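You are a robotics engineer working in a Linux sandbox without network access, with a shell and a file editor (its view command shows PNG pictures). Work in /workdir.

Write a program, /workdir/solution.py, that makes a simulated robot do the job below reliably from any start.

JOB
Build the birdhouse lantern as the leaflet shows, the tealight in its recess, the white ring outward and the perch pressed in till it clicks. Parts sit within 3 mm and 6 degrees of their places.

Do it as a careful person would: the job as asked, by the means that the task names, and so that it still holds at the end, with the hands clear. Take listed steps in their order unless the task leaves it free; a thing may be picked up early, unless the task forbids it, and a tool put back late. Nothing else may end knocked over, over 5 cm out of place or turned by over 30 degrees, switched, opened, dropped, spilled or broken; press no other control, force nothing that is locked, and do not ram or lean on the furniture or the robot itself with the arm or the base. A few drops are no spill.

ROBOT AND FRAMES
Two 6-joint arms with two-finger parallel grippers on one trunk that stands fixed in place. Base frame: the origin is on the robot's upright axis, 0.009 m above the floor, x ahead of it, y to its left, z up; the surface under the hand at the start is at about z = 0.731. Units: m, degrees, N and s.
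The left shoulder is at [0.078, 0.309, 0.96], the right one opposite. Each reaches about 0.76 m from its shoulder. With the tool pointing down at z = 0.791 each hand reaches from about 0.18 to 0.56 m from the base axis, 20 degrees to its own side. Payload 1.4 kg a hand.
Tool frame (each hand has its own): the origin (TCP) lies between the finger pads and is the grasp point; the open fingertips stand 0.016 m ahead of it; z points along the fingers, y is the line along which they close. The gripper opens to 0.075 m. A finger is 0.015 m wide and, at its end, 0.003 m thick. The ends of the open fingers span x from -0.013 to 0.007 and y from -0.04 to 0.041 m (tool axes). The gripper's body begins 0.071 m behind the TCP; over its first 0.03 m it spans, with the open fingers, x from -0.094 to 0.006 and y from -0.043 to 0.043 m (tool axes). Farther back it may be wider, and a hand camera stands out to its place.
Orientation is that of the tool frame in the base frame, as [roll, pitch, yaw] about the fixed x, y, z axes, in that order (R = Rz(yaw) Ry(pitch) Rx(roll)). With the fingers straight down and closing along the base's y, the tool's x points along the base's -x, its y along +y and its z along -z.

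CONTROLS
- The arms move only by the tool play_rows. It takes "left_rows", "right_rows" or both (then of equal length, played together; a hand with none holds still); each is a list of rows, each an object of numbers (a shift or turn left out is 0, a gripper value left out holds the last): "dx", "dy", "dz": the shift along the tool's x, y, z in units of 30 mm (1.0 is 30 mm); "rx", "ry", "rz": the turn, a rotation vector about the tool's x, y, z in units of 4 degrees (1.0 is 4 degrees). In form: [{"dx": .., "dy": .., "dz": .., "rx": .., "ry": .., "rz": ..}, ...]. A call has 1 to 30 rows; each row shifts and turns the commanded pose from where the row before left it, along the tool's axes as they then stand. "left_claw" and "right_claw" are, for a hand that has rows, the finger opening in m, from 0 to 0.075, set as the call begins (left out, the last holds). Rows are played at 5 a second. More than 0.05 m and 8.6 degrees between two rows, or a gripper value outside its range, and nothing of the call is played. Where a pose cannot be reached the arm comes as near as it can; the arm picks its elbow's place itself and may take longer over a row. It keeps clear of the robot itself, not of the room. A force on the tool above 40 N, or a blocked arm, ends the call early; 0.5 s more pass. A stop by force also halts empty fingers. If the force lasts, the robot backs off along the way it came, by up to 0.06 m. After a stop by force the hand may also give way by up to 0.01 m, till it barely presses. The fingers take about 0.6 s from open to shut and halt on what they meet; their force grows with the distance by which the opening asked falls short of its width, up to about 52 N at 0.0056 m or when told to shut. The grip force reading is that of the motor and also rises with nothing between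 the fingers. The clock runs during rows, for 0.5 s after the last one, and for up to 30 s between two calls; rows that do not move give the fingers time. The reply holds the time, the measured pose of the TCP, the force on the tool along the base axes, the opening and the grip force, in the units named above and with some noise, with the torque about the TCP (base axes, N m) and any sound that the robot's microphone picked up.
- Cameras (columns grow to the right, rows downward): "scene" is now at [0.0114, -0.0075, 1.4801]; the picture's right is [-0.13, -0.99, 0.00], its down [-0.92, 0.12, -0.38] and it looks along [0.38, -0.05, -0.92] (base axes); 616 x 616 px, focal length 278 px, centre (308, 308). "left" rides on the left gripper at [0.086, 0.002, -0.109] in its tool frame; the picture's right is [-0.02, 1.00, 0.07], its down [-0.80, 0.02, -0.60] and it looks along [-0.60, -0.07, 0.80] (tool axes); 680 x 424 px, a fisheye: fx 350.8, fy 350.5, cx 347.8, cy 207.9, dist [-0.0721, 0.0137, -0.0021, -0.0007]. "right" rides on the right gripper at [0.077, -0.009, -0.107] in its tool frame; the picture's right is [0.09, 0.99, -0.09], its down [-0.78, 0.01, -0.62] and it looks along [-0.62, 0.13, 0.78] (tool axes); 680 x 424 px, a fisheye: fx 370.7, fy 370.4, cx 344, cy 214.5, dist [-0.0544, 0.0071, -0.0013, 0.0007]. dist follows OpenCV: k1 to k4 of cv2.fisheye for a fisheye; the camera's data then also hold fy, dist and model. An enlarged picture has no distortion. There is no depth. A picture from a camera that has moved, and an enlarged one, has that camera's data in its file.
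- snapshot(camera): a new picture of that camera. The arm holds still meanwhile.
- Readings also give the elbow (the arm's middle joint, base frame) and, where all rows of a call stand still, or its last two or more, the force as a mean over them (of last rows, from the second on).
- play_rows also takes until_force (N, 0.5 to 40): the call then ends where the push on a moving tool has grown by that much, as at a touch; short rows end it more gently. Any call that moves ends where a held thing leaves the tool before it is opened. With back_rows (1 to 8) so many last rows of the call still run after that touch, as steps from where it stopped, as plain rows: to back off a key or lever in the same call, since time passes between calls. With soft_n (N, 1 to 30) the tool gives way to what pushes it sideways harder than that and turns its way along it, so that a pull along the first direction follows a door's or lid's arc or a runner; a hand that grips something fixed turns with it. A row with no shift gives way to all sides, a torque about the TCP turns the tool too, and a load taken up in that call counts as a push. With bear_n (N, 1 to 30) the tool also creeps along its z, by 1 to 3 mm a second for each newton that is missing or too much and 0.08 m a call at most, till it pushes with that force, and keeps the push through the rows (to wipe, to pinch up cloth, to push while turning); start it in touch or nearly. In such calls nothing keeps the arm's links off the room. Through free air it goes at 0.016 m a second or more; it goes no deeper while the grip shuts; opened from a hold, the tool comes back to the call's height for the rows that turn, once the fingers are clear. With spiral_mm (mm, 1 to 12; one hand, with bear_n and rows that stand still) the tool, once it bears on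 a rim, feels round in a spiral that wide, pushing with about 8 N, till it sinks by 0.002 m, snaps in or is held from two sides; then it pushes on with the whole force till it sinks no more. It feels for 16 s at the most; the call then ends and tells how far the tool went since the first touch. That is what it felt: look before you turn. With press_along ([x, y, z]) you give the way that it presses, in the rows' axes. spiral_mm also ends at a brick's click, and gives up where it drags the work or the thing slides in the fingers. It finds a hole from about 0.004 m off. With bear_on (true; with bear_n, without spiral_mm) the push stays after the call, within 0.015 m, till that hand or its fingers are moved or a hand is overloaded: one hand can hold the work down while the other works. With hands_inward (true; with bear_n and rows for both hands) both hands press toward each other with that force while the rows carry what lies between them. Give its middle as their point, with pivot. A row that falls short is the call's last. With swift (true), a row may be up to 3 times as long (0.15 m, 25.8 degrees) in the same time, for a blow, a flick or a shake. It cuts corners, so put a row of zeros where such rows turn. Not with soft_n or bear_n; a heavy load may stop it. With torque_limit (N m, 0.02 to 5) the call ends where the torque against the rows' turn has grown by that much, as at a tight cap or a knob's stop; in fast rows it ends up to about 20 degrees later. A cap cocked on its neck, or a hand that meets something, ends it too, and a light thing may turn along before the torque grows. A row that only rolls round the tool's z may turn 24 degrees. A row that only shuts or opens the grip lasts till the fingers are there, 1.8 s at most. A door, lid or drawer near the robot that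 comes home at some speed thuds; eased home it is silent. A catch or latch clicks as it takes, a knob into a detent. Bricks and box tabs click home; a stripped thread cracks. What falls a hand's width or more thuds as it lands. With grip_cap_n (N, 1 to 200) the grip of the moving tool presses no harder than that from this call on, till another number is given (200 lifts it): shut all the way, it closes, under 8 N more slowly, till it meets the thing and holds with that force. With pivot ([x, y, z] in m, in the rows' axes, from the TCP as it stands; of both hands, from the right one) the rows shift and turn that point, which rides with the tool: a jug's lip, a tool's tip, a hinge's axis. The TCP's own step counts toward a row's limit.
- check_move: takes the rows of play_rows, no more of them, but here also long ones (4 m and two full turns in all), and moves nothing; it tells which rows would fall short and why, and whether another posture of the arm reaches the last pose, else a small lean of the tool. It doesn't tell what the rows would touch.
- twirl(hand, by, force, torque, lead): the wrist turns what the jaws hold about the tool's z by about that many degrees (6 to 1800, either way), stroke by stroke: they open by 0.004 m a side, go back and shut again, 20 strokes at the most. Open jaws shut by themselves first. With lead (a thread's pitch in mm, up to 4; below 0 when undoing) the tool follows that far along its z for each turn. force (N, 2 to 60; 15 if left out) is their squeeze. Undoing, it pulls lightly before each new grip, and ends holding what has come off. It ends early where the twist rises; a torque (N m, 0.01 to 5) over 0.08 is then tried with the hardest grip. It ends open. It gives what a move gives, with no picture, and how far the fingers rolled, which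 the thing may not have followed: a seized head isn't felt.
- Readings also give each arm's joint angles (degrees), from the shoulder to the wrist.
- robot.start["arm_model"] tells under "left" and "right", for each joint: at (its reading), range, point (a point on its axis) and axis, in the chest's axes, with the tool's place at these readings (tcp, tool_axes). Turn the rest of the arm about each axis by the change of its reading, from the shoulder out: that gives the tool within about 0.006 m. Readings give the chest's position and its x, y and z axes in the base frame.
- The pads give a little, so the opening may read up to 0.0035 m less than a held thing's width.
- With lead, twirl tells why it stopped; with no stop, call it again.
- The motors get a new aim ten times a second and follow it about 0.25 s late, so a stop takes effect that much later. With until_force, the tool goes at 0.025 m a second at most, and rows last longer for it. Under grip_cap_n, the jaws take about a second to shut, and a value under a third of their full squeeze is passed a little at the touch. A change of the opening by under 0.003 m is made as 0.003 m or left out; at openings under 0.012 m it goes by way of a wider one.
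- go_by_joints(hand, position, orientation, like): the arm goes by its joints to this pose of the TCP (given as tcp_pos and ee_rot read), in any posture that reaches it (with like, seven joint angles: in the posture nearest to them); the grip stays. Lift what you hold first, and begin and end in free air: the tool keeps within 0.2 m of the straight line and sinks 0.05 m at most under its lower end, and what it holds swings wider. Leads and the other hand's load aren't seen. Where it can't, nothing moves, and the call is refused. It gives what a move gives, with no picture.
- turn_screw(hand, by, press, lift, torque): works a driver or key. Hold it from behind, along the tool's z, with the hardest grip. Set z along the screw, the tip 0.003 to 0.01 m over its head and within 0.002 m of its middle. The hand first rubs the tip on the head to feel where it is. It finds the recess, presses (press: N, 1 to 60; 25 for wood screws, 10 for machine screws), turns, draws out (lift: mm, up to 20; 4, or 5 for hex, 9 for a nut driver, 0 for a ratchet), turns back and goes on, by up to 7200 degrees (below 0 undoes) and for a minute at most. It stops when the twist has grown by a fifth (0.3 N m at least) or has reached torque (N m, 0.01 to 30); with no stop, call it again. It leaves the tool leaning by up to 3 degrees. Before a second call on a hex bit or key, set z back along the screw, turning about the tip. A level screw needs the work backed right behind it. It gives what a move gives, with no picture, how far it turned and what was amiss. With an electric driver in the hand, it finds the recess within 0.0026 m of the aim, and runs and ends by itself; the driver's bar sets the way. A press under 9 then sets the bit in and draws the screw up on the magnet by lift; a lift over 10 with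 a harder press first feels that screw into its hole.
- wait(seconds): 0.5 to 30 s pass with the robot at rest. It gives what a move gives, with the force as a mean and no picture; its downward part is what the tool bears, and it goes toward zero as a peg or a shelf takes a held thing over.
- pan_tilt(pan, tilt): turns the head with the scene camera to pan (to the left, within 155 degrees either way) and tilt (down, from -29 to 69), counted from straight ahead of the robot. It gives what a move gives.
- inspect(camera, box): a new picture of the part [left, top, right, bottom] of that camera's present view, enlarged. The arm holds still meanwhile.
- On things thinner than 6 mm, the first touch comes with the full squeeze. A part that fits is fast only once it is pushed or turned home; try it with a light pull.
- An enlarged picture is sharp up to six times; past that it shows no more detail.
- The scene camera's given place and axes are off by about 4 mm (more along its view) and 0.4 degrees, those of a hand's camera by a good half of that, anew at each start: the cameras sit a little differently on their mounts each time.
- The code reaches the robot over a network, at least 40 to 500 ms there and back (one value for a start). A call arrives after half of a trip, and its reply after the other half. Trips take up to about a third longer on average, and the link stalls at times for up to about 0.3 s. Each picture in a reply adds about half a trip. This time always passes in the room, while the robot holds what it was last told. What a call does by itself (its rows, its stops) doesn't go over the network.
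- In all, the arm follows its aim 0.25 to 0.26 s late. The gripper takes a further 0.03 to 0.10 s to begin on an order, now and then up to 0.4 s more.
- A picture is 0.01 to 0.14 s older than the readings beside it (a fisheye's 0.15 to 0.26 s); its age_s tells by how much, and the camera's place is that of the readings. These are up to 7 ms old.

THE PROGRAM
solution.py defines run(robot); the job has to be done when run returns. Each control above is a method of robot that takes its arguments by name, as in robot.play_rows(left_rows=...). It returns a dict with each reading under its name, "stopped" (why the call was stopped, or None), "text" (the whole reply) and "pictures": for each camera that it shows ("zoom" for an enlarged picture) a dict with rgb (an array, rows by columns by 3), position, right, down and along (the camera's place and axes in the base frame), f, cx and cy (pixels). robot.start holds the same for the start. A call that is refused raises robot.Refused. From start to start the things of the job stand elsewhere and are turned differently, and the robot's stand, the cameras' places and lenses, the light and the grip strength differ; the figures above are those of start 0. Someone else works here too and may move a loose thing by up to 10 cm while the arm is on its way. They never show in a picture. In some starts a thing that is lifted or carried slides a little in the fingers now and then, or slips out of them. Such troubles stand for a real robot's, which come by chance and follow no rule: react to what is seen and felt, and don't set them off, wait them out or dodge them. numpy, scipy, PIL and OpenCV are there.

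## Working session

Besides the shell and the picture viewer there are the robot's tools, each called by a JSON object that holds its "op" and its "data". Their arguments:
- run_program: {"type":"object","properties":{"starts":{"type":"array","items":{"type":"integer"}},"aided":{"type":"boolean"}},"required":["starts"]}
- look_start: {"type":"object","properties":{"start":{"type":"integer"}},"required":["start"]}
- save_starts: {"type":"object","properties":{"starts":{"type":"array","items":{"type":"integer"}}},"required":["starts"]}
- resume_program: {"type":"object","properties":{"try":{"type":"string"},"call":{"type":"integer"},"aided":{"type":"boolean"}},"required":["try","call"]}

Start 0 reads:
time: 0.0
left_tcp_pos: [0.2831, 0.4291, 1.001]
left_ee_rot: [179.5, 0.0, -179.8]
left_wrist_force: [0.6, 0.7, -0.6]
left_wrist_torque: [-0.01, -0.01, -0.01]
left_grip_width: 0.075
left_grasp_force: 0.1
left_joint angles: [-25.6, 5.4, 0.0, 94.2, 80.2, 90.4, -25.4]
left_elbow: [0.1001, 0.3191, 1.223]
right_tcp_pos: [0.3642, -0.2513, 0.9509]
right_ee_rot: [179.7, 0.1, -179.7]
right_wrist_force: [-0.7, -0.4, -0.2]
right_wrist_torque: [-0.01, 0.0, 0.01]
right_grip_width: 0.075
right_grasp_force: 0.0
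right_joint angles: [7.9, 17.5, 0.0, 90.9, 71.4, 89.8, 7.6]
right_elbow: [0.159, -0.2862, 1.212]
chest position: [0.0, 0.0001, 0.96]
chest axes: [[1.0, 0.0, 0.0], [0.0, 1.0, 0.0], [0.0, 0.0, 1.0]]
head pan, tilt: [-7.4, 67.6]
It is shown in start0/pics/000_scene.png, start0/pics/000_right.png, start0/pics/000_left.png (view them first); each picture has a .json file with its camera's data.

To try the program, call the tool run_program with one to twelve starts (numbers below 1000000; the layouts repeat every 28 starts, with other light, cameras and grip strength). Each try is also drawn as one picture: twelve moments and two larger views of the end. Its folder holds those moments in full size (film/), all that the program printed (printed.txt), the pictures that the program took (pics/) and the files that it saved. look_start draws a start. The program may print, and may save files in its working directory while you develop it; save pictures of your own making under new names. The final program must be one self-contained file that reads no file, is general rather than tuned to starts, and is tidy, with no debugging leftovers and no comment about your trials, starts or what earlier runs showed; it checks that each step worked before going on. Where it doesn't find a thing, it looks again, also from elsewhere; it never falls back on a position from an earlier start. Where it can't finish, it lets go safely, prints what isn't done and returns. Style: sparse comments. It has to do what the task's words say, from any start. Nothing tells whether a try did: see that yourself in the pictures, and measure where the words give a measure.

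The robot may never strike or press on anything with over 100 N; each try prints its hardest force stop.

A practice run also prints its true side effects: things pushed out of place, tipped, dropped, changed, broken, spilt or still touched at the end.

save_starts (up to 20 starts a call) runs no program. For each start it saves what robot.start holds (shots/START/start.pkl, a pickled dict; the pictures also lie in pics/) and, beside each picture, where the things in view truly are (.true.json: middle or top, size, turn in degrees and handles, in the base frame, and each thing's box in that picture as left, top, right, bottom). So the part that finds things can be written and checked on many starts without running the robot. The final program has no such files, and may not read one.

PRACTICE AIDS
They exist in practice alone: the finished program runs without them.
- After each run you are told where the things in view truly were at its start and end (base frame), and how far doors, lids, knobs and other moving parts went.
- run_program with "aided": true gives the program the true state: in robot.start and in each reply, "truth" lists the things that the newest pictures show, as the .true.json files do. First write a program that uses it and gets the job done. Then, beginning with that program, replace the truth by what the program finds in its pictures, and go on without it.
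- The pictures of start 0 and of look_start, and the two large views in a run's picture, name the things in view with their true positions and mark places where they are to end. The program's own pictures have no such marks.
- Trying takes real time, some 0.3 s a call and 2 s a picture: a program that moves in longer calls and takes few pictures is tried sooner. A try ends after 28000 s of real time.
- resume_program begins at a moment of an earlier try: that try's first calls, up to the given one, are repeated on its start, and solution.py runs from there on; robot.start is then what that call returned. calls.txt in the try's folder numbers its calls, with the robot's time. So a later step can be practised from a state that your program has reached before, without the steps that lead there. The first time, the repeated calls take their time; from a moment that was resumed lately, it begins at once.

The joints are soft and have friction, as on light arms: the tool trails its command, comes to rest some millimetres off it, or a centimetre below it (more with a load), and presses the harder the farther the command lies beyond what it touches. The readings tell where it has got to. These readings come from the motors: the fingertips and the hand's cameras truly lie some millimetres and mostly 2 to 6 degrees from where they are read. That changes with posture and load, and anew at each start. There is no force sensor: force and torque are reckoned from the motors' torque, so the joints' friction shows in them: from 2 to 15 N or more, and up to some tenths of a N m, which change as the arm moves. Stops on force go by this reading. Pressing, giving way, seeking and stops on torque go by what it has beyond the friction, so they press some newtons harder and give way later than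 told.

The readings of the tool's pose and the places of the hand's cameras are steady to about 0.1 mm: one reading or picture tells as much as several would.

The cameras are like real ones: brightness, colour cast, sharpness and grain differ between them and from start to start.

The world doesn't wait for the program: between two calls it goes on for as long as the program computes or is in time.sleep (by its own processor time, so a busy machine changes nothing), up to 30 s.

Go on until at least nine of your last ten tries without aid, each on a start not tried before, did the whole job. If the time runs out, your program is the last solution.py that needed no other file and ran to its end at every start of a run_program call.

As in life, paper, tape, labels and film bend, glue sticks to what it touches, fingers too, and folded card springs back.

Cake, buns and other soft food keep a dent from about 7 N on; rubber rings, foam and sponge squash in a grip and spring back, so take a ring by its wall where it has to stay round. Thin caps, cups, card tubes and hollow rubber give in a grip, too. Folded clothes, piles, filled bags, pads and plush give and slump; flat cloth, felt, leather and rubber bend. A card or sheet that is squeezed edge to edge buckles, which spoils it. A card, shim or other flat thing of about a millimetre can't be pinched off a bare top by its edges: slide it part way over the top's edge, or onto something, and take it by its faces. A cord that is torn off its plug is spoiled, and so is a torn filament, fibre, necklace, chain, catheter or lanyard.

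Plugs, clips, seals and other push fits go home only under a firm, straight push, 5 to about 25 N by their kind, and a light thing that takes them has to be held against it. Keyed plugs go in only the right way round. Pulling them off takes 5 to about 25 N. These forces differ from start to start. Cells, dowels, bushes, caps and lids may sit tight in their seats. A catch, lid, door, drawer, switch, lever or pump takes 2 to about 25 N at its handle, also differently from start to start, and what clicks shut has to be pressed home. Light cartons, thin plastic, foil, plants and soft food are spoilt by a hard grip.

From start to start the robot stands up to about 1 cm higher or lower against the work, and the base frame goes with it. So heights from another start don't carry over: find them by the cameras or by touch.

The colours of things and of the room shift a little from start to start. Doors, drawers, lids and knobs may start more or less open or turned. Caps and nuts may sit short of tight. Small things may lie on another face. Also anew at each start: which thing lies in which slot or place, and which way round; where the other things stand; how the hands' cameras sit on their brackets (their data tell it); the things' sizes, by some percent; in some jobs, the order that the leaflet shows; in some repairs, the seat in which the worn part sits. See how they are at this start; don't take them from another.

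```bash
cd /workdir; ls -laR . | head -60; for f in start0/pics/*.json; do echo $f; cat $f; echo; done
```

```text
.:
total 16
drwxr-xr-x  4 agent agent 4096 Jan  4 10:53 .
drwxr-xr-x 22 root  root  4096 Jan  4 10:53 ..
drwxr-xr-x  2 agent agent 4096 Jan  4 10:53 pics
drwxr-xr-x  3 agent agent 4096 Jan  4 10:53 start0

./pics:
total 8
drwxr-xr-x 2 agent agent 4096 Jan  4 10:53 .
drwxr-xr-x 4 agent agent 4096 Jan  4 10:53 ..

./start0:
total 12
drwxr-xr-x 3 agent agent 4096 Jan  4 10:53 .
drwxr-xr-x 4 agent agent 4096 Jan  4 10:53 ..
drwxr-xr-x 2 agent agent 4096 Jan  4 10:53 pics

./start0/pics:
total 1376
drwxr-xr-x 2 agent agent   4096 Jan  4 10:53 .
drwxr-xr-x 3 agent agent   4096 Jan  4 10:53 ..
-rw-r--r-- 1 agent agent    276 Jan  1  1970 000_left.json
-rw-r--r-- 1 agent agent 432451 Jan  1  1970 000_left.png
-rw-r--r-- 1 agent agent    274 Jan  1  1970 000_right.json
-rw-r--r-- 1 agent agent 410457 Jan  1  1970 000_right.png
-rw-r--r-- 1 agent agent    199 Jan  1  1970 000_scene.json
-rw-r--r-- 1 agent agent 536773 Jan  1  1970 000_scene.png
start0/pics/000_left.json
{"position": [0.1975, 0.4303, 1.1111], "right": [0.0198, 0.9981, -0.0579], "down": [0.7971, 0.0192, 0.6035], "along": [0.6035, -0.058, -0.7953], "f": 350.8, "cx": 347.8, "cy": 207.9, "fy": 350.5, "dist": [-0.0721, 0.0137, -0.0021, -0.0007], "model": "fisheye", "age_s": 0.256}
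start0/pics/000_right.json
{"position": [0.2864, -0.2605, 1.0576], "right": [-0.093, 0.9911, 0.0946], "down": [0.7802, 0.0136, 0.6254], "along": [0.6185, 0.132, -0.7746], "f": 370.7, "cx": 344.0, "cy": 214.5, "fy": 370.4, "dist": [-0.0544, 0.0071, -0.0013, 0.0007], "model": "fisheye", "age_s": 0.187}
start0/pics/000_scene.json
{"position": [0.0114, -0.0075, 1.4801], "right": [-0.1284, -0.9917, 0.0], "down": [-0.917, 0.1187, -0.3809], "along": [0.3778, -0.0489, -0.9246], "f": 277.9, "cx": 308.0, "cy": 308.0, "age_s": 0.033}
```

View /workdir/start0/pics/000_scene.png

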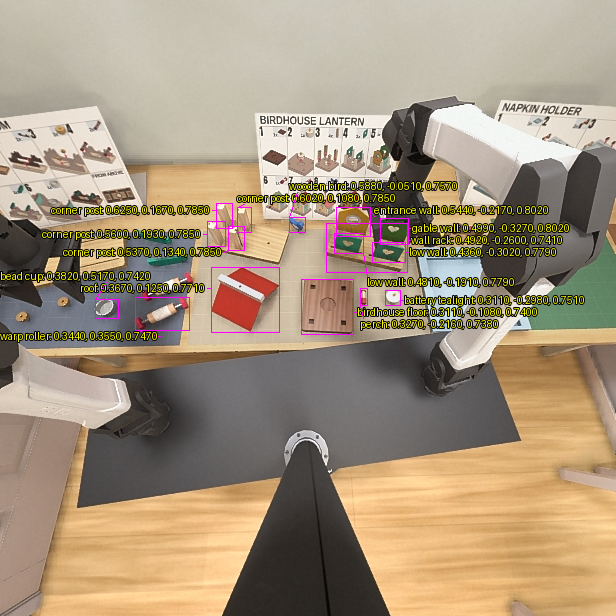

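View /workdir/start0/pics/000_right.png

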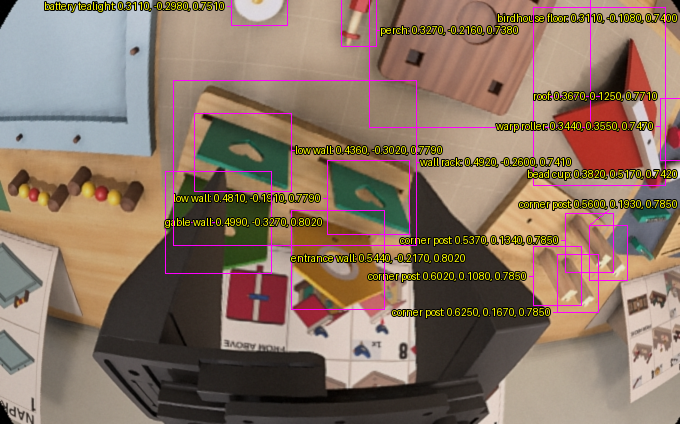

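View /workdir/start0/pics/000_left.png

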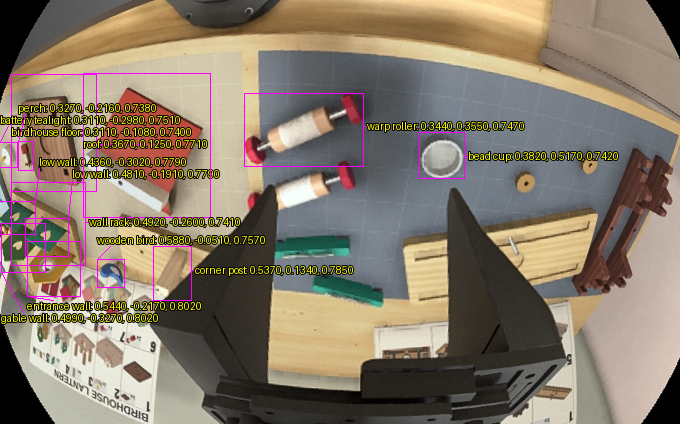

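{"op": "save_starts", "data": {"starts": [0,1,2,3,4,5,6,7,8,9,10,11,12,13,14,15,16,17,18,19]}}

```text
shots/0: start.pkl, pics/000_scene.true.json, pics/000_right.true.json, pics/000_left.true.json
shots/1: start.pkl, pics/000_scene.true.json, pics/000_right.true.json, pics/000_left.true.json
shots/2: start.pkl, pics/000_scene.true.json, pics/000_right.true.json, pics/000_left.true.json
shots/3: start.pkl, pics/000_scene.true.json, pics/000_right.true.json, pics/000_left.true.json
shots/4: start.pkl, pics/000_scene.true.json, pics/000_right.true.json, pics/000_left.true.json
shots/5: start.pkl, pics/000_scene.true.json, pics/000_right.true.json, pics/000_left.true.json
shots/6: start.pkl, pics/000_scene.true.json, pics/000_right.true.json, pics/000_left.true.json
shots/7: start.pkl, pics/000_scene.true.json, pics/000_right.true.json, pics/000_left.true.json
shots/8: start.pkl, pics/000_scene.true.json, pics/000_right.true.json, pics/000_left.true.json
shots/9: start.pkl, pics/000_scene.true.json, pics/000_right.true.json, pics/000_left.true.json
shots/10: start.pkl, pics/000_scene.true.json, pics/000_right.true.json, pics/000_left.true.json
shots/11: start.pkl, pics/000_scene.true.json, pics/000_right.true.json, pics/000_left.true.json
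shots/12: start.pkl, pics/000_scene.true.json, pics/000_right.true.json, pics/000_left.true.json
shots/13: start.pkl, pics/000_scene.true.json, pics/000_right.true.json, pics/000_left.true.json
shots/14: start.pkl, pics/000_scene.true.json, pics/000_right.true.json, pics/000_left.true.json
shots/15: start.pkl, pics/000_scene.true.json, pics/000_right.true.json, pics/000_left.true.json
shots/16: start.pkl, pics/000_scene.true.json, pics/000_right.true.json, pics/000_left.true.json
shots/17: start.pkl, pics/000_scene.true.json, pics/000_right.true.json, pics/000_left.true.json
shots/18: start.pkl, pics/000_scene.true.json, pics/000_right.true.json, pics/000_left.true.json
shots/19: start.pkl, pics/000_scene.true.json, pics/000_right.true.json, pics/000_left.true.json
```

```bash
cd /workdir; ls; nproc; free -g; python3 -c "import cv2, scipy, numpy, sys; print(sys.version, cv2.__version__, scipy.__version__, numpy.__version__)"; pip list 2>/dev/null
```

```text
pics
shots
start0
2
               total        used        free      shared  buff/cache   available
Mem:               3           0           3           0           0           3
Swap:              0           0           0
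3.13.15 (main, Aug  5 2026, 12:25:43) [GCC 15.3.0] 4.12.0 1.16.1 2.3.5
```

```bash
cd /workdir; ls -R shots/0; cat shots/0/pics/000_scene.true.json | python3 -c "
import json,sys
d=json.load(sys.stdin)
print(type(d))
for x in (d if isinstance(d,list) else d.items()): print(x)
"; python3 -c "
import pickle
d=pickle.load(open('shots/0/start.pkl','rb'))
for k,v in d.items():
    if k=='pictures':
        for c,p in v.items(): print(c,{a:(b if a!='rgb' else b.shape) for a,b in p.items()})
    else: print(k,v)
"
```

```text
shots/0:
pics
start.pkl

shots/0/pics:
000_left.json
000_left.png
000_left.true.json
000_right.json
000_right.png
000_right.true.json
000_scene.json
000_scene.png
000_scene.true.json
<class 'dict'>
('time_s', 0.0)
('things', [{'name': 'birdhouse floor', 'centre': [0.311, -0.108, 0.74], 'size': [0.16, 0.143, 0.017], 'yaw': 170.0, 'tilt': 0, 'foot_top_z': [0.731, 0.748], 'box': [301, 279, 353, 334]}, {'name': 'corner post', 'centre': [0.56, 0.193, 0.785], 'size': [0.021, 0.021, 0.097], 'yaw': 153.0, 'tilt': 0, 'foot_top_z': [0.736, 0.833], 'box': [207, 221, 225, 246]}, {'name': 'corner post', 'centre': [0.625, 0.167, 0.785], 'size': [0.021, 0.021, 0.097], 'yaw': 159.0, 'tilt': 0, 'foot_top_z': [0.736, 0.833], 'box': [216, 203, 232, 228]}, {'name': 'corner post', 'centre': [0.537, 0.134, 0.785], 'size': [0.021, 0.021, 0.097], 'yaw': 69.0, 'tilt': 0, 'foot_top_z': [0.736, 0.833], 'box': [228, 226, 244, 250]}, {'name': 'corner post', 'centre': [0.602, 0.108, 0.785], 'size': [0.021, 0.021, 0.097], 'yaw': 162.0, 'tilt': 0, 'foot_top_z': [0.736, 0.833], 'box': [237, 207, 251, 232]}, {'name': 'entrance wall', 'centre': [0.544, -0.217, 0.802], 'size': [0.094, 0.132, 0.004], 'yaw': -112.0, 'tilt': 93, 'foot_top_z': [0.736, 0.868], 'box': [336, 207, 370, 236]}, {'name':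 'low wall', 'centre': [0.481, -0.191, 0.779], 'size': [0.077, 0.085, 0.004], 'yaw': 68.0, 'tilt': 89, 'foot_top_z': [0.736, 0.822], 'box': [334, 233, 363, 253]}, {'name': 'low wall', 'centre': [0.436, -0.302, 0.779], 'size': [0.077, 0.085, 0.004], 'yaw': 68.0, 'tilt': 89, 'foot_top_z': [0.736, 0.822], 'box': [372, 242, 405, 262]}, {'name': 'gable wall', 'centre': [0.499, -0.327, 0.802], 'size': [0.094, 0.132, 0.004], 'yaw': -112.0, 'tilt': 93, 'foot_top_z': [0.736, 0.868], 'box': [380, 218, 408, 244]}, {'name': 'roof', 'centre': [0.367, 0.125, 0.771], 'size': [0.162, 0.134, 0.08], 'yaw': -35.0, 'tilt': 0, 'foot_top_z': [0.731, 0.811], 'box': [211, 267, 279, 332]}, {'name': 'wooden bird', 'centre': [0.588, -0.051, 0.757], 'size': [0.054, 0.014, 0.052], 'yaw': -135.0, 'tilt': 0, 'foot_top_z': [0.731, 0.783], 'box': [289, 217, 305, 232]}, {'name': 'battery tealight', 'centre': [0.311, -0.298, 0.751], 'size': [0.04, 0.04, 0.039], 'yaw': 70.0, 'tilt': 0, 'foot_top_z': [0.731, 0.77], 'box': [385, 290, 400, 305]}, {'name': 'perch', 'centre': [0.327, -0.216, 0.738], 'size': [0.017, 0.015, 0.05], 'yaw': -100.0, 'tilt': 90, 'foot_top_z': [0.731, 0.746], 'box': [360, 288, 367, 305]}, {'name': 'wall rack', 'centre': [0.492, -0.26, 0.741], 'size': [0.234, 0.117, 0.02], 'yaw': -112.0, 'tilt': 0, 'foot_top_z': [0.731, 0.751], 'box': [326, 223, 407, 272]}, {'name': 'warp roller', 'centre': [0.344, 0.355, 0.747], 'size': [0.033, 0.137, 0.033], 'yaw': 22.0, 'tilt': 0, 'foot_top_z': [0.731, 0.764], 'box': [135, 297, 189, 330]}, {'name': 'bead cup', 'centre': [0.382, 0.517, 0.742], 'size': [0.05, 0.05, 0.021], 'yaw': -46.0, 'tilt': 0, 'foot_top_z': [0.731, 0.752], 'box': [95, 299, 118, 318]}])
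stopped None
text time: 0.0
left_tcp_pos: [0.2831, 0.4291, 1.001]
left_ee_rot: [179.5, 0.0, -179.8]
left_wrist_force: [0.6, 0.7, -0.6]
left_wrist_torque: [-0.01, -0.01, -0.01]
left_grip_width: 0.075
left_grasp_force: 0.1
left_joint angles: [-25.6, 5.4, 0.0, 94.2, 80.2, 90.4, -25.4]
left_elbow: [0.1001, 0.3191, 1.223]
right_tcp_pos: [0.3642, -0.2513, 0.9509]
right_ee_rot: [179.7, 0.1, -179.7]
right_wrist_force: [-0.7, -0.4, -0.2]
right_wrist_torque: [-0.01, 0.0, 0.01]
right_grip_width: 0.075
right_grasp_force: 0.0
right_joint angles: [7.9, 17.5, 0.0, 90.9, 71.4, 89.8, 7.6]
right_elbow: [0.159, -0.2862, 1.212]
chest position: [0.0, 0.0001, 0.96]
chest axes: [[1.0, 0.0, 0.0], [0.0, 1.0, 0.0], [0.0, 0.0, 1.0]]
head pan, tilt: [-7.4, 67.6]
time 0.0
left_tcp_pos [0.2831, 0.4291, 1.001]
left_ee_rot [179.5, 0.0, -179.8]
left_wrist_force [0.6, 0.7, -0.6]
left_wrist_torque [-0.01, -0.01, -0.01]
left_grip_width 0.075
left_grasp_force 0.1
left_joint angles [-25.6, 5.4, 0.0, 94.2, 80.2, 90.4, -25.4]
left_elbow [0.1001, 0.3191, 1.223]
right_tcp_pos [0.3642, -0.2513, 0.9509]
right_ee_rot [179.7, 0.1, -179.7]
right_wrist_force [-0.7, -0.4, -0.2]
right_wrist_torque [-0.01, 0.0, 0.01]
right_grip_width 0.075
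right_grasp_force 0.0
right_joint angles [7.9, 17.5, 0.0, 90.9, 71.4, 89.8, 7.6]
right_elbow [0.159, -0.2862, 1.212]
chest position [0.0, 0.0001, 0.96]
chest axes [[1.0, 0.0, 0.0], [0.0, 1.0, 0.0], [0.0, 0.0, 1.0]]
head pan, tilt [-7.4, 67.6]
scene {'position': array([ 0.0114, -0.0075,  1.4801]), 'right': array([-0.1284, -0.9917,  0.    ]), 'down': array([-0.917 ,  0.1187, -0.3809]), 'along': array([ 0.3778, -0.0489, -0.9246]), 'f': 277.9, 'cx': 308.0, 'cy': 308.0, 'age_s': 0.033, 'rgb': (616, 616, 3)}
right {'position': array([ 0.2864, -0.2605,  1.0576]), 'right': array([-0.093 ,  0.9911,  0.0946]), 'down': array([0.7802, 0.0136, 0.6254]), 'along': array([ 0.6185,  0.132 , -0.7746]), 'f': 370.7, 'cx': 344.0, 'cy': 214.5, 'fy': 370.4, 'dist': array([-0.0544,  0.0071, -0.0013,  0.0007]), 'model': 'fisheye', 'age_s': 0.187, 'rgb': (424, 680, 3)}
left {'position': array([0.1975, 0.4303, 1.1111]), 'right': array([ 0.0198,  0.9981, -0.0579]), 'down': array([0.7971, 0.0192, 0.6035]), 'along': array([ 0.6035, -0.058 , -0.7953]), 'f': 350.8, 'cx': 347.8, 'cy': 207.9, 'fy': 350.5, 'dist': array([-0.0721,  0.0137, -0.0021, -0.0007]), 'model': 'fisheye', 'age_s': 0.256, 'rgb': (424, 680, 3)}
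arm_model {'left': {'at': [-25.58, 5.37, 0.0, 94.23, 80.23, 90.43, -25.38], 'range': [[-148.0, 173.0], [-88.0, 118.0], [0.0, 0.0], [2.0, 175.0], [-88.0, 88.0], [2.0, 178.0], [-118.0, 118.0]], 'point': [[0.06, 0.3, -0.0409], [0.0781, 0.3086, 0.0], [0.0781, 0.3086, 0.0], [0.1003, 0.3193, 0.2628], [0.3273, 0.4279, 0.2811], [0.3631, 0.4451, 0.2072], [0.3274, 0.4283, 0.1718]], 'axis': [[0.0, 0.0, -1.0], [-0.4317, 0.902, 0.0], [0.0, 0.0, 0.0], [-0.4317, 0.902, 0.0], [-0.4317, 0.902, 0.0], [0.902, 0.4317, 0.0029], [0.0006, -0.0081, 1.0]], 'slides': [False, False, False, False, False, False, False], 'tcp': [0.2833, 0.4292, 0.0409], 'tool_axes': [[-1.0, -0.0034, 0.0006], [-0.0034, 1.0, 0.0081], [-0.0006, 0.0081, -1.0]]}, 'right': {'at': [7.88, 17.52, 0.0, 90.9, 71.41, 89.77, 7.61], 'range': [[-148.0, 173.0], [-88.0, 118.0], [0.0, 0.0], [2.0, 175.0], [-88.0, 88.0], [2.0, 178.0], [-118.0, 118.0]], 'point': [[0.06, -0.3, -0.0409], [0.0798, -0.2972, 0.0], [0.0798, -0.2972, 0.0], [0.1585, -0.2863, 0.2518], [0.4076, -0.2519, 0.2312], [0.4469, -0.2465, 0.1574], [0.4079, -0.2517, 0.1219]], 'axis': [[0.0, 0.0, 1.0], [-0.137, 0.9906, 0.0], [0.0, 0.0, 0.0], [-0.137, 0.9906, 0.0], [-0.137, 0.9906, 0.0], [-0.9906, -0.137, -0.0029], [0.0024, 0.0045, -1.0]], 'slides': [False, False, False, False, False, False, False], 'tcp': [0.3642, -0.2513, -0.0092], 'tool_axes': [[-1.0, -0.0047, -0.0024], [-0.0047, 1.0, 0.0044], [0.0024, 0.0045, -1.0]]}}
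```

{"op": "save_starts", "data": {"starts": [20,21,22,23,24,25,26,27]}}

```text
shots/20: start.pkl, pics/000_scene.true.json, pics/000_right.true.json, pics/000_left.true.json
shots/21: start.pkl, pics/000_scene.true.json, pics/000_right.true.json, pics/000_left.true.json
shots/22: start.pkl, pics/000_scene.true.json, pics/000_right.true.json, pics/000_left.true.json
shots/23: start.pkl, pics/000_scene.true.json, pics/000_right.true.json, pics/000_left.true.json
shots/24: start.pkl, pics/000_scene.true.json, pics/000_right.true.json, pics/000_left.true.json
shots/25: start.pkl, pics/000_scene.true.json, pics/000_right.true.json, pics/000_left.true.json
shots/26: start.pkl, pics/000_scene.true.json, pics/000_right.true.json, pics/000_left.true.json
shots/27: start.pkl, pics/000_scene.true.json, pics/000_right.true.json, pics/000_left.true.json
```

{"op": "look_start", "data": {"start": 1}}

```text
time: 0.0
left_tcp_pos: [0.3207, 0.2926, 0.9519]
left_ee_rot: [179.7, 0.1, 179.7]
left_wrist_force: [-1.0, 0.8, 0.3]
left_wrist_torque: [-0.04, -0.01, 0.03]
left_grip_width: 0.0749
left_grasp_force: 0.0
left_joint angles: [1.6, 7.4, 0.0, 103.1, 69.5, 90.3, 1.3]
left_elbow: [0.1139, 0.298, 1.222]
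right_tcp_pos: [0.3015, -0.3885, 0.9505]
right_ee_rot: [-179.7, -0.4, 179.8]
right_wrist_force: [-0.2, -0.3, 0.1]
right_wrist_torque: [-0.02, 0.02, 0.03]
right_grip_width: 0.0749
right_grasp_force: 0.0
right_joint angles: [-17.0, 6.5, 0.0, 104.5, 69.2, 90.4, -16.8]
right_elbow: [0.1079, -0.3148, 1.2219]
chest position: [0.0001, -0.0001, 0.9601]
chest axes: [[1.0, -0.0005, 0.0], [0.0005, 1.0, 0.0], [0.0, 0.0, 1.0]]
head pan, tilt: [17.4, 61.6]
pictures: runs/003_start1/pics/000_scene.png, runs/003_start1/pics/000_right.png, runs/003_start1/pics/000_left.png
```

```bash
cd /workdir; cat > solution.py <<'EOF'
import numpy as np
def run(robot):
    r = robot.go_by_joints(hand="right", position=[0.25,-0.50,1.0], orientation=[180,0,180])
    print(r["text"])
    r = robot.go_by_joints(hand="left", position=[0.25,0.50,1.0], orientation=[180,0,180])
    print(r["text"])
    r = robot.snapshot(camera="scene")
    print(r["text"])
    for box in ([250,105,410,230],[250,110,330,175],[320,110,400,175],[250,165,330,230],[320,165,400,230],[295,270,365,340],[320,195,415,280],[200,195,295,265],[205,260,285,340],[350,275,410,320],[275,205,320,245]):
        r = robot.inspect(camera="scene", box=box)
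        print(r["text"], {k:(v if k!='rgb' else v.shape) for k,v in r["pictures"]["zoom"].items()})
EOF
```

```text
(no output)
```

{"op": "run_program", "data": {"starts": [0]}}

```text
start 0: the program ran to its end; ended at 4 s after 14 calls; force stops 0; side effects: none; picture: runs/004_start0/film.png
truly, at the start (base frame, m): birdhouse floor middle [0.311, -0.108, 0.74], turned 170.0 degrees; corner post middle [0.56, 0.193, 0.785], turned 153.0 degrees; corner post middle [0.625, 0.167, 0.785], turned 159.0 degrees; corner post middle [0.537, 0.134, 0.785], turned 69.0 degrees; corner post middle [0.602, 0.108, 0.785], turned 162.0 degrees; entrance wall middle [0.544, -0.217, 0.802], turned -112.0 degrees; low wall middle [0.481, -0.191, 0.779], turned 68.0 degrees; low wall middle [0.436, -0.302, 0.779], turned 68.0 degrees; gable wall middle [0.499, -0.327, 0.802], turned -112.0 degrees; roof middle [0.367, 0.125, 0.771], turned -35.0 degrees; wooden bird middle [0.588, -0.051, 0.757], turned -135.0 degrees; battery tealight middle [0.311, -0.298, 0.751], turned 70.0 degrees; perch middle [0.327, -0.216, 0.738], turned -100.0 degrees; wall rack middle [0.492, -0.26, 0.741], turned -112.0 degrees; warp roller middle [0.344, 0.355, 0.747], turned 22.0 degrees; bead cup middle [0.382, 0.517, 0.742], turned -46.0 degrees
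truly, at the end (base frame, m): birdhouse floor middle [0.311, -0.108, 0.74], turned 170.0 degrees; corner post middle [0.56, 0.193, 0.785], turned 153.0 degrees; corner post middle [0.625, 0.167, 0.785], turned 159.0 degrees; corner post middle [0.537, 0.134, 0.785], turned 69.0 degrees; corner post middle [0.602, 0.108, 0.785], turned 162.0 degrees; entrance wall middle [0.544, -0.217, 0.802], turned -112.0 degrees; low wall middle [0.481, -0.191, 0.779], turned 68.0 degrees; low wall middle [0.436, -0.302, 0.779], turned 68.0 degrees; gable wall middle [0.499, -0.327, 0.802], turned -112.0 degrees; roof middle [0.367, 0.125, 0.771], turned -35.0 degrees; wooden bird middle [0.588, -0.051, 0.757], turned -135.0 degrees; battery tealight middle [0.311, -0.298, 0.751], turned 70.0 degrees; perch middle [0.327, -0.216, 0.738], turned -100.0 degrees; napkin holder middle [0.315, -0.53, 0.745], turned -96.0 degrees; bead cup middle [0.382, 0.517, 0.742], turned -46.0 degrees; warp roller middle [0.344, 0.355, 0.747], turned 22.0 degrees
1582.4, 'age_s': 0.056, 'rgb': (616, 616, 3)}
7.70 times; it has an f, cx and cy of its own {'position': array([ 0.0114, -0.0075,  1.4801]), 'right': array([-0.1284, -0.9917,  0.    ]), 'down': array([-0.917 ,  0.1187, -0.3809]), 'along': array([ 0.3778, -0.0489, -0.9246]), 'f': 2140.0, 'cx': 446.6, 'cy': 1158.8, 'age_s': 0.032, 'rgb': (616, 616, 3)}
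7.70 times; it has an f, cx and cy of its own {'position': array([ 0.0114, -0.0075,  1.4801]), 'right': array([-0.1284, -0.9917,  0.    ]), 'down': array([-0.917 ,  0.1187, -0.3809]), 'along': array([ 0.3778, -0.0489, -0.9246]), 'f': 2140.0, 'cx': -92.4, 'cy': 1158.8, 'age_s': 0.052, 'rgb': (616, 616, 3)}
8.80 times; it has an f, cx and cy of its own {'position': array([ 0.0114, -0.0075,  1.4801]), 'right': array([-0.1284, -0.9917,  0.    ]), 'down': array([-0.917 ,  0.1187, -0.3809]), 'along': array([ 0.3778, -0.0489, -0.9246]), 'f': 2445.7, 'cx': 114.4, 'cy': 334.4, 'age_s': 0.028, 'rgb': (616, 616, 3)}
6.48 times; it has an f, cx and cy of its own {'position': array([ 0.0114, -0.0075,  1.4801]), 'right': array([-0.1284, -0.9917,  0.    ]), 'down': array([-0.917 ,  0.1187, -0.3809]), 'along': array([ 0.3778, -0.0489, -0.9246]), 'f': 1802.1, 'cx': -77.8, 'cy': 765.1, 'age_s': 0.047, 'rgb': (616, 616, 3)}
6.48 times; it has an f, cx and cy of its own {'position': array([ 0.0114, -0.0075,  1.4801]), 'right': array([-0.1284, -0.9917,  0.    ]), 'down': array([-0.917 ,  0.1187, -0.3809]), 'along': array([ 0.3778, -0.0489, -0.9246]), 'f': 1802.1, 'cx': 700.3, 'cy': 813.8, 'age_s': 0.057, 'rgb': (616, 616, 3)}
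7.70 times; it has an f, cx and cy of its own {'position': array([ 0.0114, -0.0075,  1.4801]), 'right': array([-0.1284, -0.9917,  0.    ]), 'down': array([-0.917 ,  0.1187, -0.3809]), 'along': array([ 0.3778, -0.0489, -0.9246]), 'f': 2140.0, 'cx': 793.1, 'cy': 369.6, 'age_s': 0.043, 'rgb': (616, 616, 3)}
10.27 times; it has an f, cx and cy of its own {'position': array([ 0.0114, -0.0075,  1.4801]), 'right': array([-0.1284, -0.9917,  0.    ]), 'down': array([-0.917 ,  0.1187, -0.3809]), 'along': array([ 0.3778, -0.0489, -0.9246]), 'f': 2853.3, 'cx': -431.2, 'cy': 415.8, 'age_s': 0.053, 'rgb': (616, 616, 3)}
13.69 times; it has an f, cx and cy of its own {'position': array([ 0.0114, -0.0075,  1.4801]), 'right': array([-0.1284, -0.9917,  0.    ]), 'down': array([-0.917 ,  0.1187, -0.3809]), 'along': array([ 0.3778, -0.0489, -0.9246]), 'f': 3804.4, 'cx': 451.7, 'cy': 1444.2, 'age_s': 0.039, 'rgb': (616, 616, 3)}
```

```bash
cd /workdir; ls -R runs/004_start0; cat runs/004_start0/calls.txt; head -60 runs/004_start0/printed.txt
```

```text
runs/004_start0:
calls.txt
film
film.png
pics
printed.txt
solution.py

runs/004_start0/film:
00_0s.png
01_0s.png
02_0s.png
03_2s.png
04_2s.png
05_2s.png
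06_2s.png
07_2s.png
08_2s.png
09_4s.png
10_4s.png
11_4s.png

runs/004_start0/pics:
000_left.json
000_left.png
000_right.json
000_right.png
000_scene.json
000_scene.png
003_scene.json
003_scene.png
004_zoom.json
004_zoom.png
005_zoom.json
005_zoom.png
006_zoom.json
006_zoom.png
007_zoom.json
007_zoom.png
008_zoom.json
008_zoom.png
009_zoom.json
009_zoom.png
010_zoom.json
010_zoom.png
011_zoom.json
011_zoom.png
012_zoom.json
012_zoom.png
013_zoom.json
013_zoom.png
014_zoom.json
014_zoom.png
1 1.3 s go_by_joints
2 2.3 s go_by_joints
3 2.4 s snapshot
4 2.5 s inspect
5 2.6 s inspect
6 2.7 s inspect
7 2.8 s inspect
8 2.9 s inspect
9 3.0 s inspect
10 3.2 s inspect
11 3.3 s inspect
12 3.4 s inspect
13 3.5 s inspect
14 3.6 s inspect
time: 1.3
left_tcp_pos: [0.2832, 0.4291, 1.0009]
left_ee_rot: [179.5, 0.0, -179.8]
left_wrist_force: [-0.5, 0.2, 0.5]
left_wrist_torque: [-0.01, 0.01, -0.03]
left_grip_width: 0.075
left_grasp_force: 0.1
left_joint angles: [-25.6, 5.4, 0.0, 94.2, 80.2, 90.4, -25.4]
left_elbow: [0.1001, 0.3191, 1.223]
right_tcp_pos: [0.2507, -0.5014, 0.9996]
right_ee_rot: [-179.7, 0.0, 179.8]
right_wrist_force: [1.8, -0.5, -0.8]
right_wrist_torque: [-0.03, -0.04, -0.03]
right_grip_width: 0.075
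right_grasp_force: 0.1
right_joint angles: [-40.5, 8.0, 0.0, 91.5, 80.2, 90.2, -40.3]
right_elbow: [0.1029, -0.3369, 1.221]
chest position: [0.0, 0.0001, 0.96]
chest axes: [[1.0, -0.0001, 0.0], [0.0001, 1.0, 0.0], [0.0, 0.0, 1.0]]
head pan, tilt: [-7.4, 67.6]
time: 2.3
left_tcp_pos: [0.2502, 0.5008, 1.0002]
left_ee_rot: [179.6, -0.1, 180.0]
left_wrist_force: [-0.3, -1.1, -0.6]
left_wrist_torque: [0.02, 0.02, -0.01]
left_grip_width: 0.075
left_grasp_force: 0.0
left_joint angles: [-40.4, 7.8, 0.0, 91.6, 80.4, 90.4, -40.4]
left_elbow: [0.103, 0.336, 1.222]
right_tcp_pos: [0.2505, -0.5012, 0.9994]
right_ee_rot: [-179.8, 0.0, 179.8]
right_wrist_force: [1.6, -2.1, 1.0]
right_wrist_torque: [-0.02, 0.02, -0.03]
right_grip_width: 0.075
right_grasp_force: 0.0
right_joint angles: [-40.5, 8.0, 0.0, 91.6, 80.3, 90.2, -40.3]
right_elbow: [0.1029, -0.3369, 1.221]
chest position: [0.0, 0.0001, 0.96]
chest axes: [[1.0, 0.0, 0.0], [0.0, 1.0, 0.0], [0.0, 0.0, 1.0]]
head pan, tilt: [-7.4, 67.6]
taken
3.85 times; it has an f, cx and cy of its own {'position': array([ 0.0114, -0.0075,  1.4801]), 'right': array([-0.1284, -0.9917,  0.    ]), 'down': array([-0.917 ,  0.1187, -0.3809]), 'along': array([ 0.3778, -0.0489, -0.9246]), 'f': 1070.0, 'cx': 223.3, 'cy': 848.9, 'age_s': 0.027, 'rgb': (616, 616, 3)}
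7.70 times; it has an f, cx and cy of its own {'position': array([ 0.0114, -0.0075,  1.4801]), 'right': array([-0.1284, -0.9917,  0.    ]), 'down': array([-0.917 ,  0.1187, -0.3809]), 'along': array([ 0.3778, -0.0489, -0.9246]), 'f': 2140.0, 'cx': 446.6, 'cy': 1582.4, 'age_s': 0.036, 'rgb': (616, 616, 3)}
7.70 times; it has an f, cx and cy of its own {'position': array([ 0.0114, -0.0075,  1.4801]), 'right': array([-0.1284, -0.9917,  0.    ]), 'down': array([-0.917 ,  0.1187, -0.3809]), 'along': array([ 0.3778, -0.0489, -0.9246]), 'f': 2140.0, 'cx': -92.4, 'cy': 1582.4, 'age_s': 0.056, 'rgb': (616, 616, 3)}
7.70 times; it has an f, cx and cy of its own {'position': array([ 0.0114, -0.0075,  1.4801]), 'right': array([-0.1284, -0.9917,  0.    ]), 'down': array([-0.917 ,  0.1187, -0.3809]), 'along': array([ 0.3778, -0.0489, -0.9246]), 'f': 2140.0, 'cx': 446.6, 'cy': 1158.8, 'age_s': 0.032, 'rgb': (616, 616, 3)}
7.70 times; it has an f, cx and cy of its own {'position': array([ 0.0114, -0.0075,  1.4801]), 'right': array([-0.1284, -0.9917,  0.    ]), 'down': array([-0.917 ,  0.1187, -0.3809]), 'along': array([ 0.3778, -0.0489, -0.9246]), 'f': 2140.0, 'cx': -92.4, 'cy': 1158.8, 'age_s': 0.052, 'rgb': (616, 616, 3)}
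8.80 times; it has an f, cx and cy of its own {'position': array([ 0.0114, -0.0075,  1.4801]), 'right': array([-0.1284, -0.9917,  0.    ]), 'down': array([-0.917 ,  0.1187, -0.3809]), 'along': array([ 0.3778, -0.0489, -0.9246]), 'f': 2445.7, 'cx': 114.4, 'cy': 334.4, 'age_s': 0.028, 'rgb': (616, 616, 3)}
6.48 times; it has an f, cx and cy of its own {'position': array([ 0.0114, -0.0075,  1.4801]), 'right': array([-0.1284, -0.9917,  0.    ]), 'down': array([-0.917 ,  0.1187, -0.3809]), 'along': array([ 0.3778, -0.0489, -0.9246]), 'f': 1802.1, 'cx': -77.8, 'cy': 765.1, 'age_s': 0.047, 'rgb': (616, 616, 3)}
6.48 times; it has an f, cx and cy of its own {'position': array([ 0.0114, -0.0075,  1.4801]), 'right': array([-0.1284, -0.9917,  0.    ]), 'down': array([-0.917 ,  0.1187, -0.3809]), 'along': array([ 0.3778, -0.0489, -0.9246]), 'f': 1802.1, 'cx': 700.3, 'cy': 813.8, 'age_s': 0.057, 'rgb': (616, 616, 3)}
7.70 times; it has an f, cx and cy of its own {'position': array([ 0.0114, -0.0075,  1.4801]), 'right': array([-0.1284, -0.9917,  0.    ]), 'down': array([-0.917 ,  0.1187, -0.3809]), 'along': array([ 0.3778, -0.0489, -0.9246]), 'f': 2140.0, 'cx': 793.1, 'cy': 369.6, 'age_s': 0.043, 'rgb': (616, 616, 3)}
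10.27 times; it has an f, cx and cy of its own {'position': array([ 0.0114, -0.0075,  1.4801]), 'right': array([-0.1284, -0.9917,  0.    ]), 'down': array([-0.917 ,  0.1187, -0.3809]), 'along': array([ 0.3778, -0.0489, -0.9246]), 'f': 2853.3, 'cx': -431.2, 'cy': 415.8, 'age_s': 0.053, 'rgb': (616, 616, 3)}
13.69 times; it has an f, cx and cy of its own {'position': array([ 0.0114, -0.0075,  1.4801]), 'right': array([-0.1284, -0.9917,  0.    ]), 'down': array([-0.917 ,  0.1187, -0.3809]), 'along': array([ 0.3778, -0.0489, -0.9246]), 'f': 3804.4, 'cx': 451.7, 'cy': 1444.2, 'age_s': 0.039, 'rgb': (616, 616, 3)}
```

View /workdir/runs/004_start0/film.png

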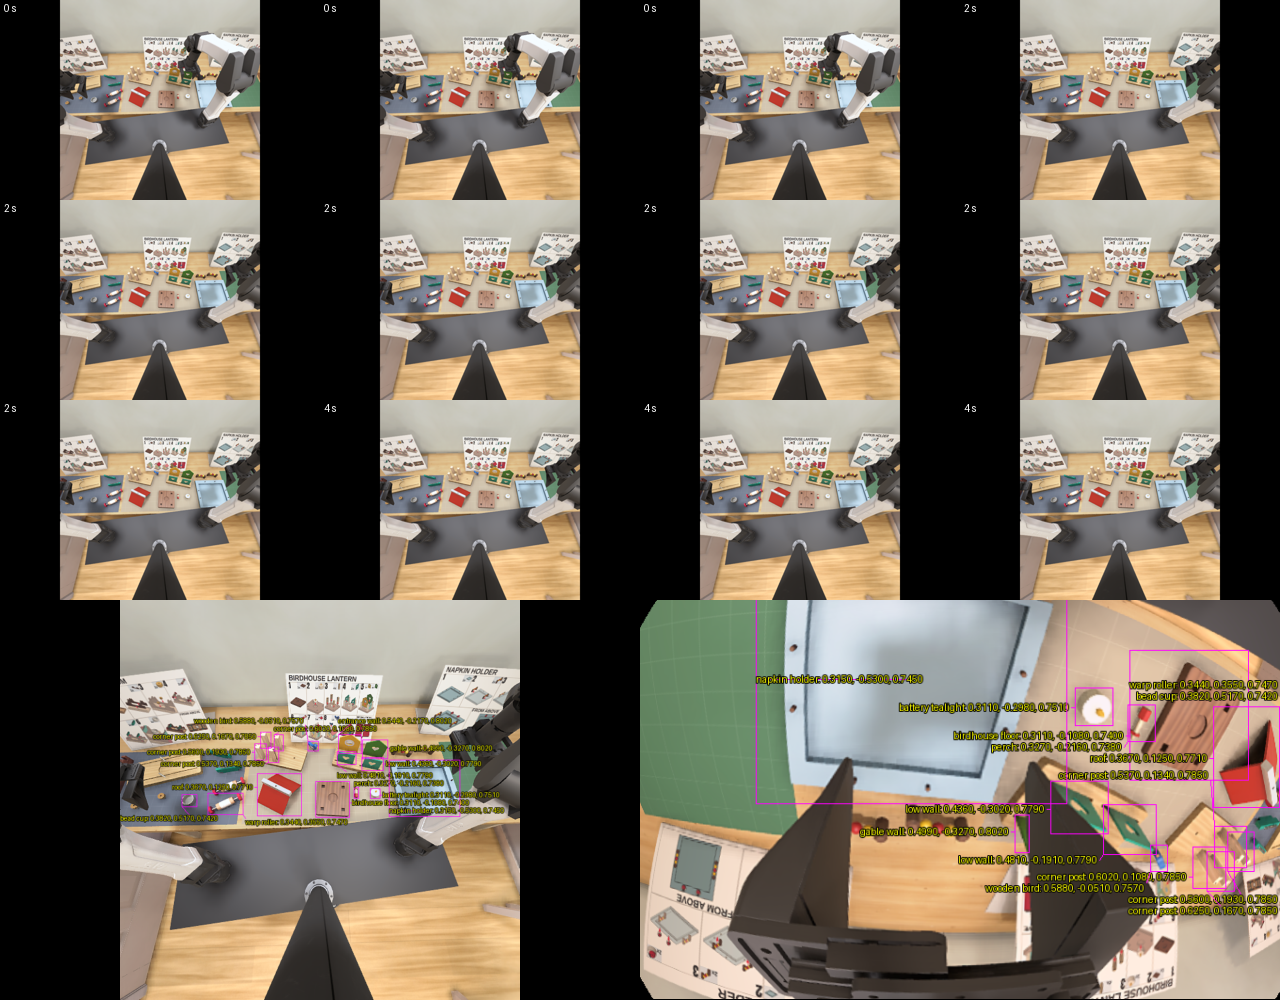

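```bash
cd /workdir; mkdir -p tools tmp; cat > tools/mont.py <<'EOF'
import sys, cv2, numpy as np
def mont(files, out, cols=2, scale=1.0):
    ims=[cv2.imread(f) if isinstance(f,str) else f for f in files]
    ims=[cv2.resize(i,None,fx=scale,fy=scale,interpolation=cv2.INTER_AREA if scale<1 else cv2.INTER_CUBIC) for i in ims]
    h=max(i.shape[0] for i in ims); w=max(i.shape[1] for i in ims)
    rows=(len(ims)+cols-1)//cols
    M=np.zeros((rows*h,cols*w,3),np.uint8)
    for k,i in enumerate(ims):
        M[(k//cols)*h:(k//cols)*h+i.shape[0],(k%cols)*w:(k%cols)*w+i.shape[1]]=i
    cv2.imwrite(out,M)
if __name__=="__main__":
    mont(sys.argv[4:],sys.argv[1],int(sys.argv[2]),float(sys.argv[3]))
EOF
p=runs/004_start0/pics; python3 tools/mont.py tmp/a.png 2 1 $p/005_zoom.png $p/006_zoom.png $p/007_zoom.png $p/008_zoom.png; python3 tools/mont.py tmp/b.png 3 1 $p/009_zoom.png $p/01[0-4]_zoom.png
```

```text
(no output)
```

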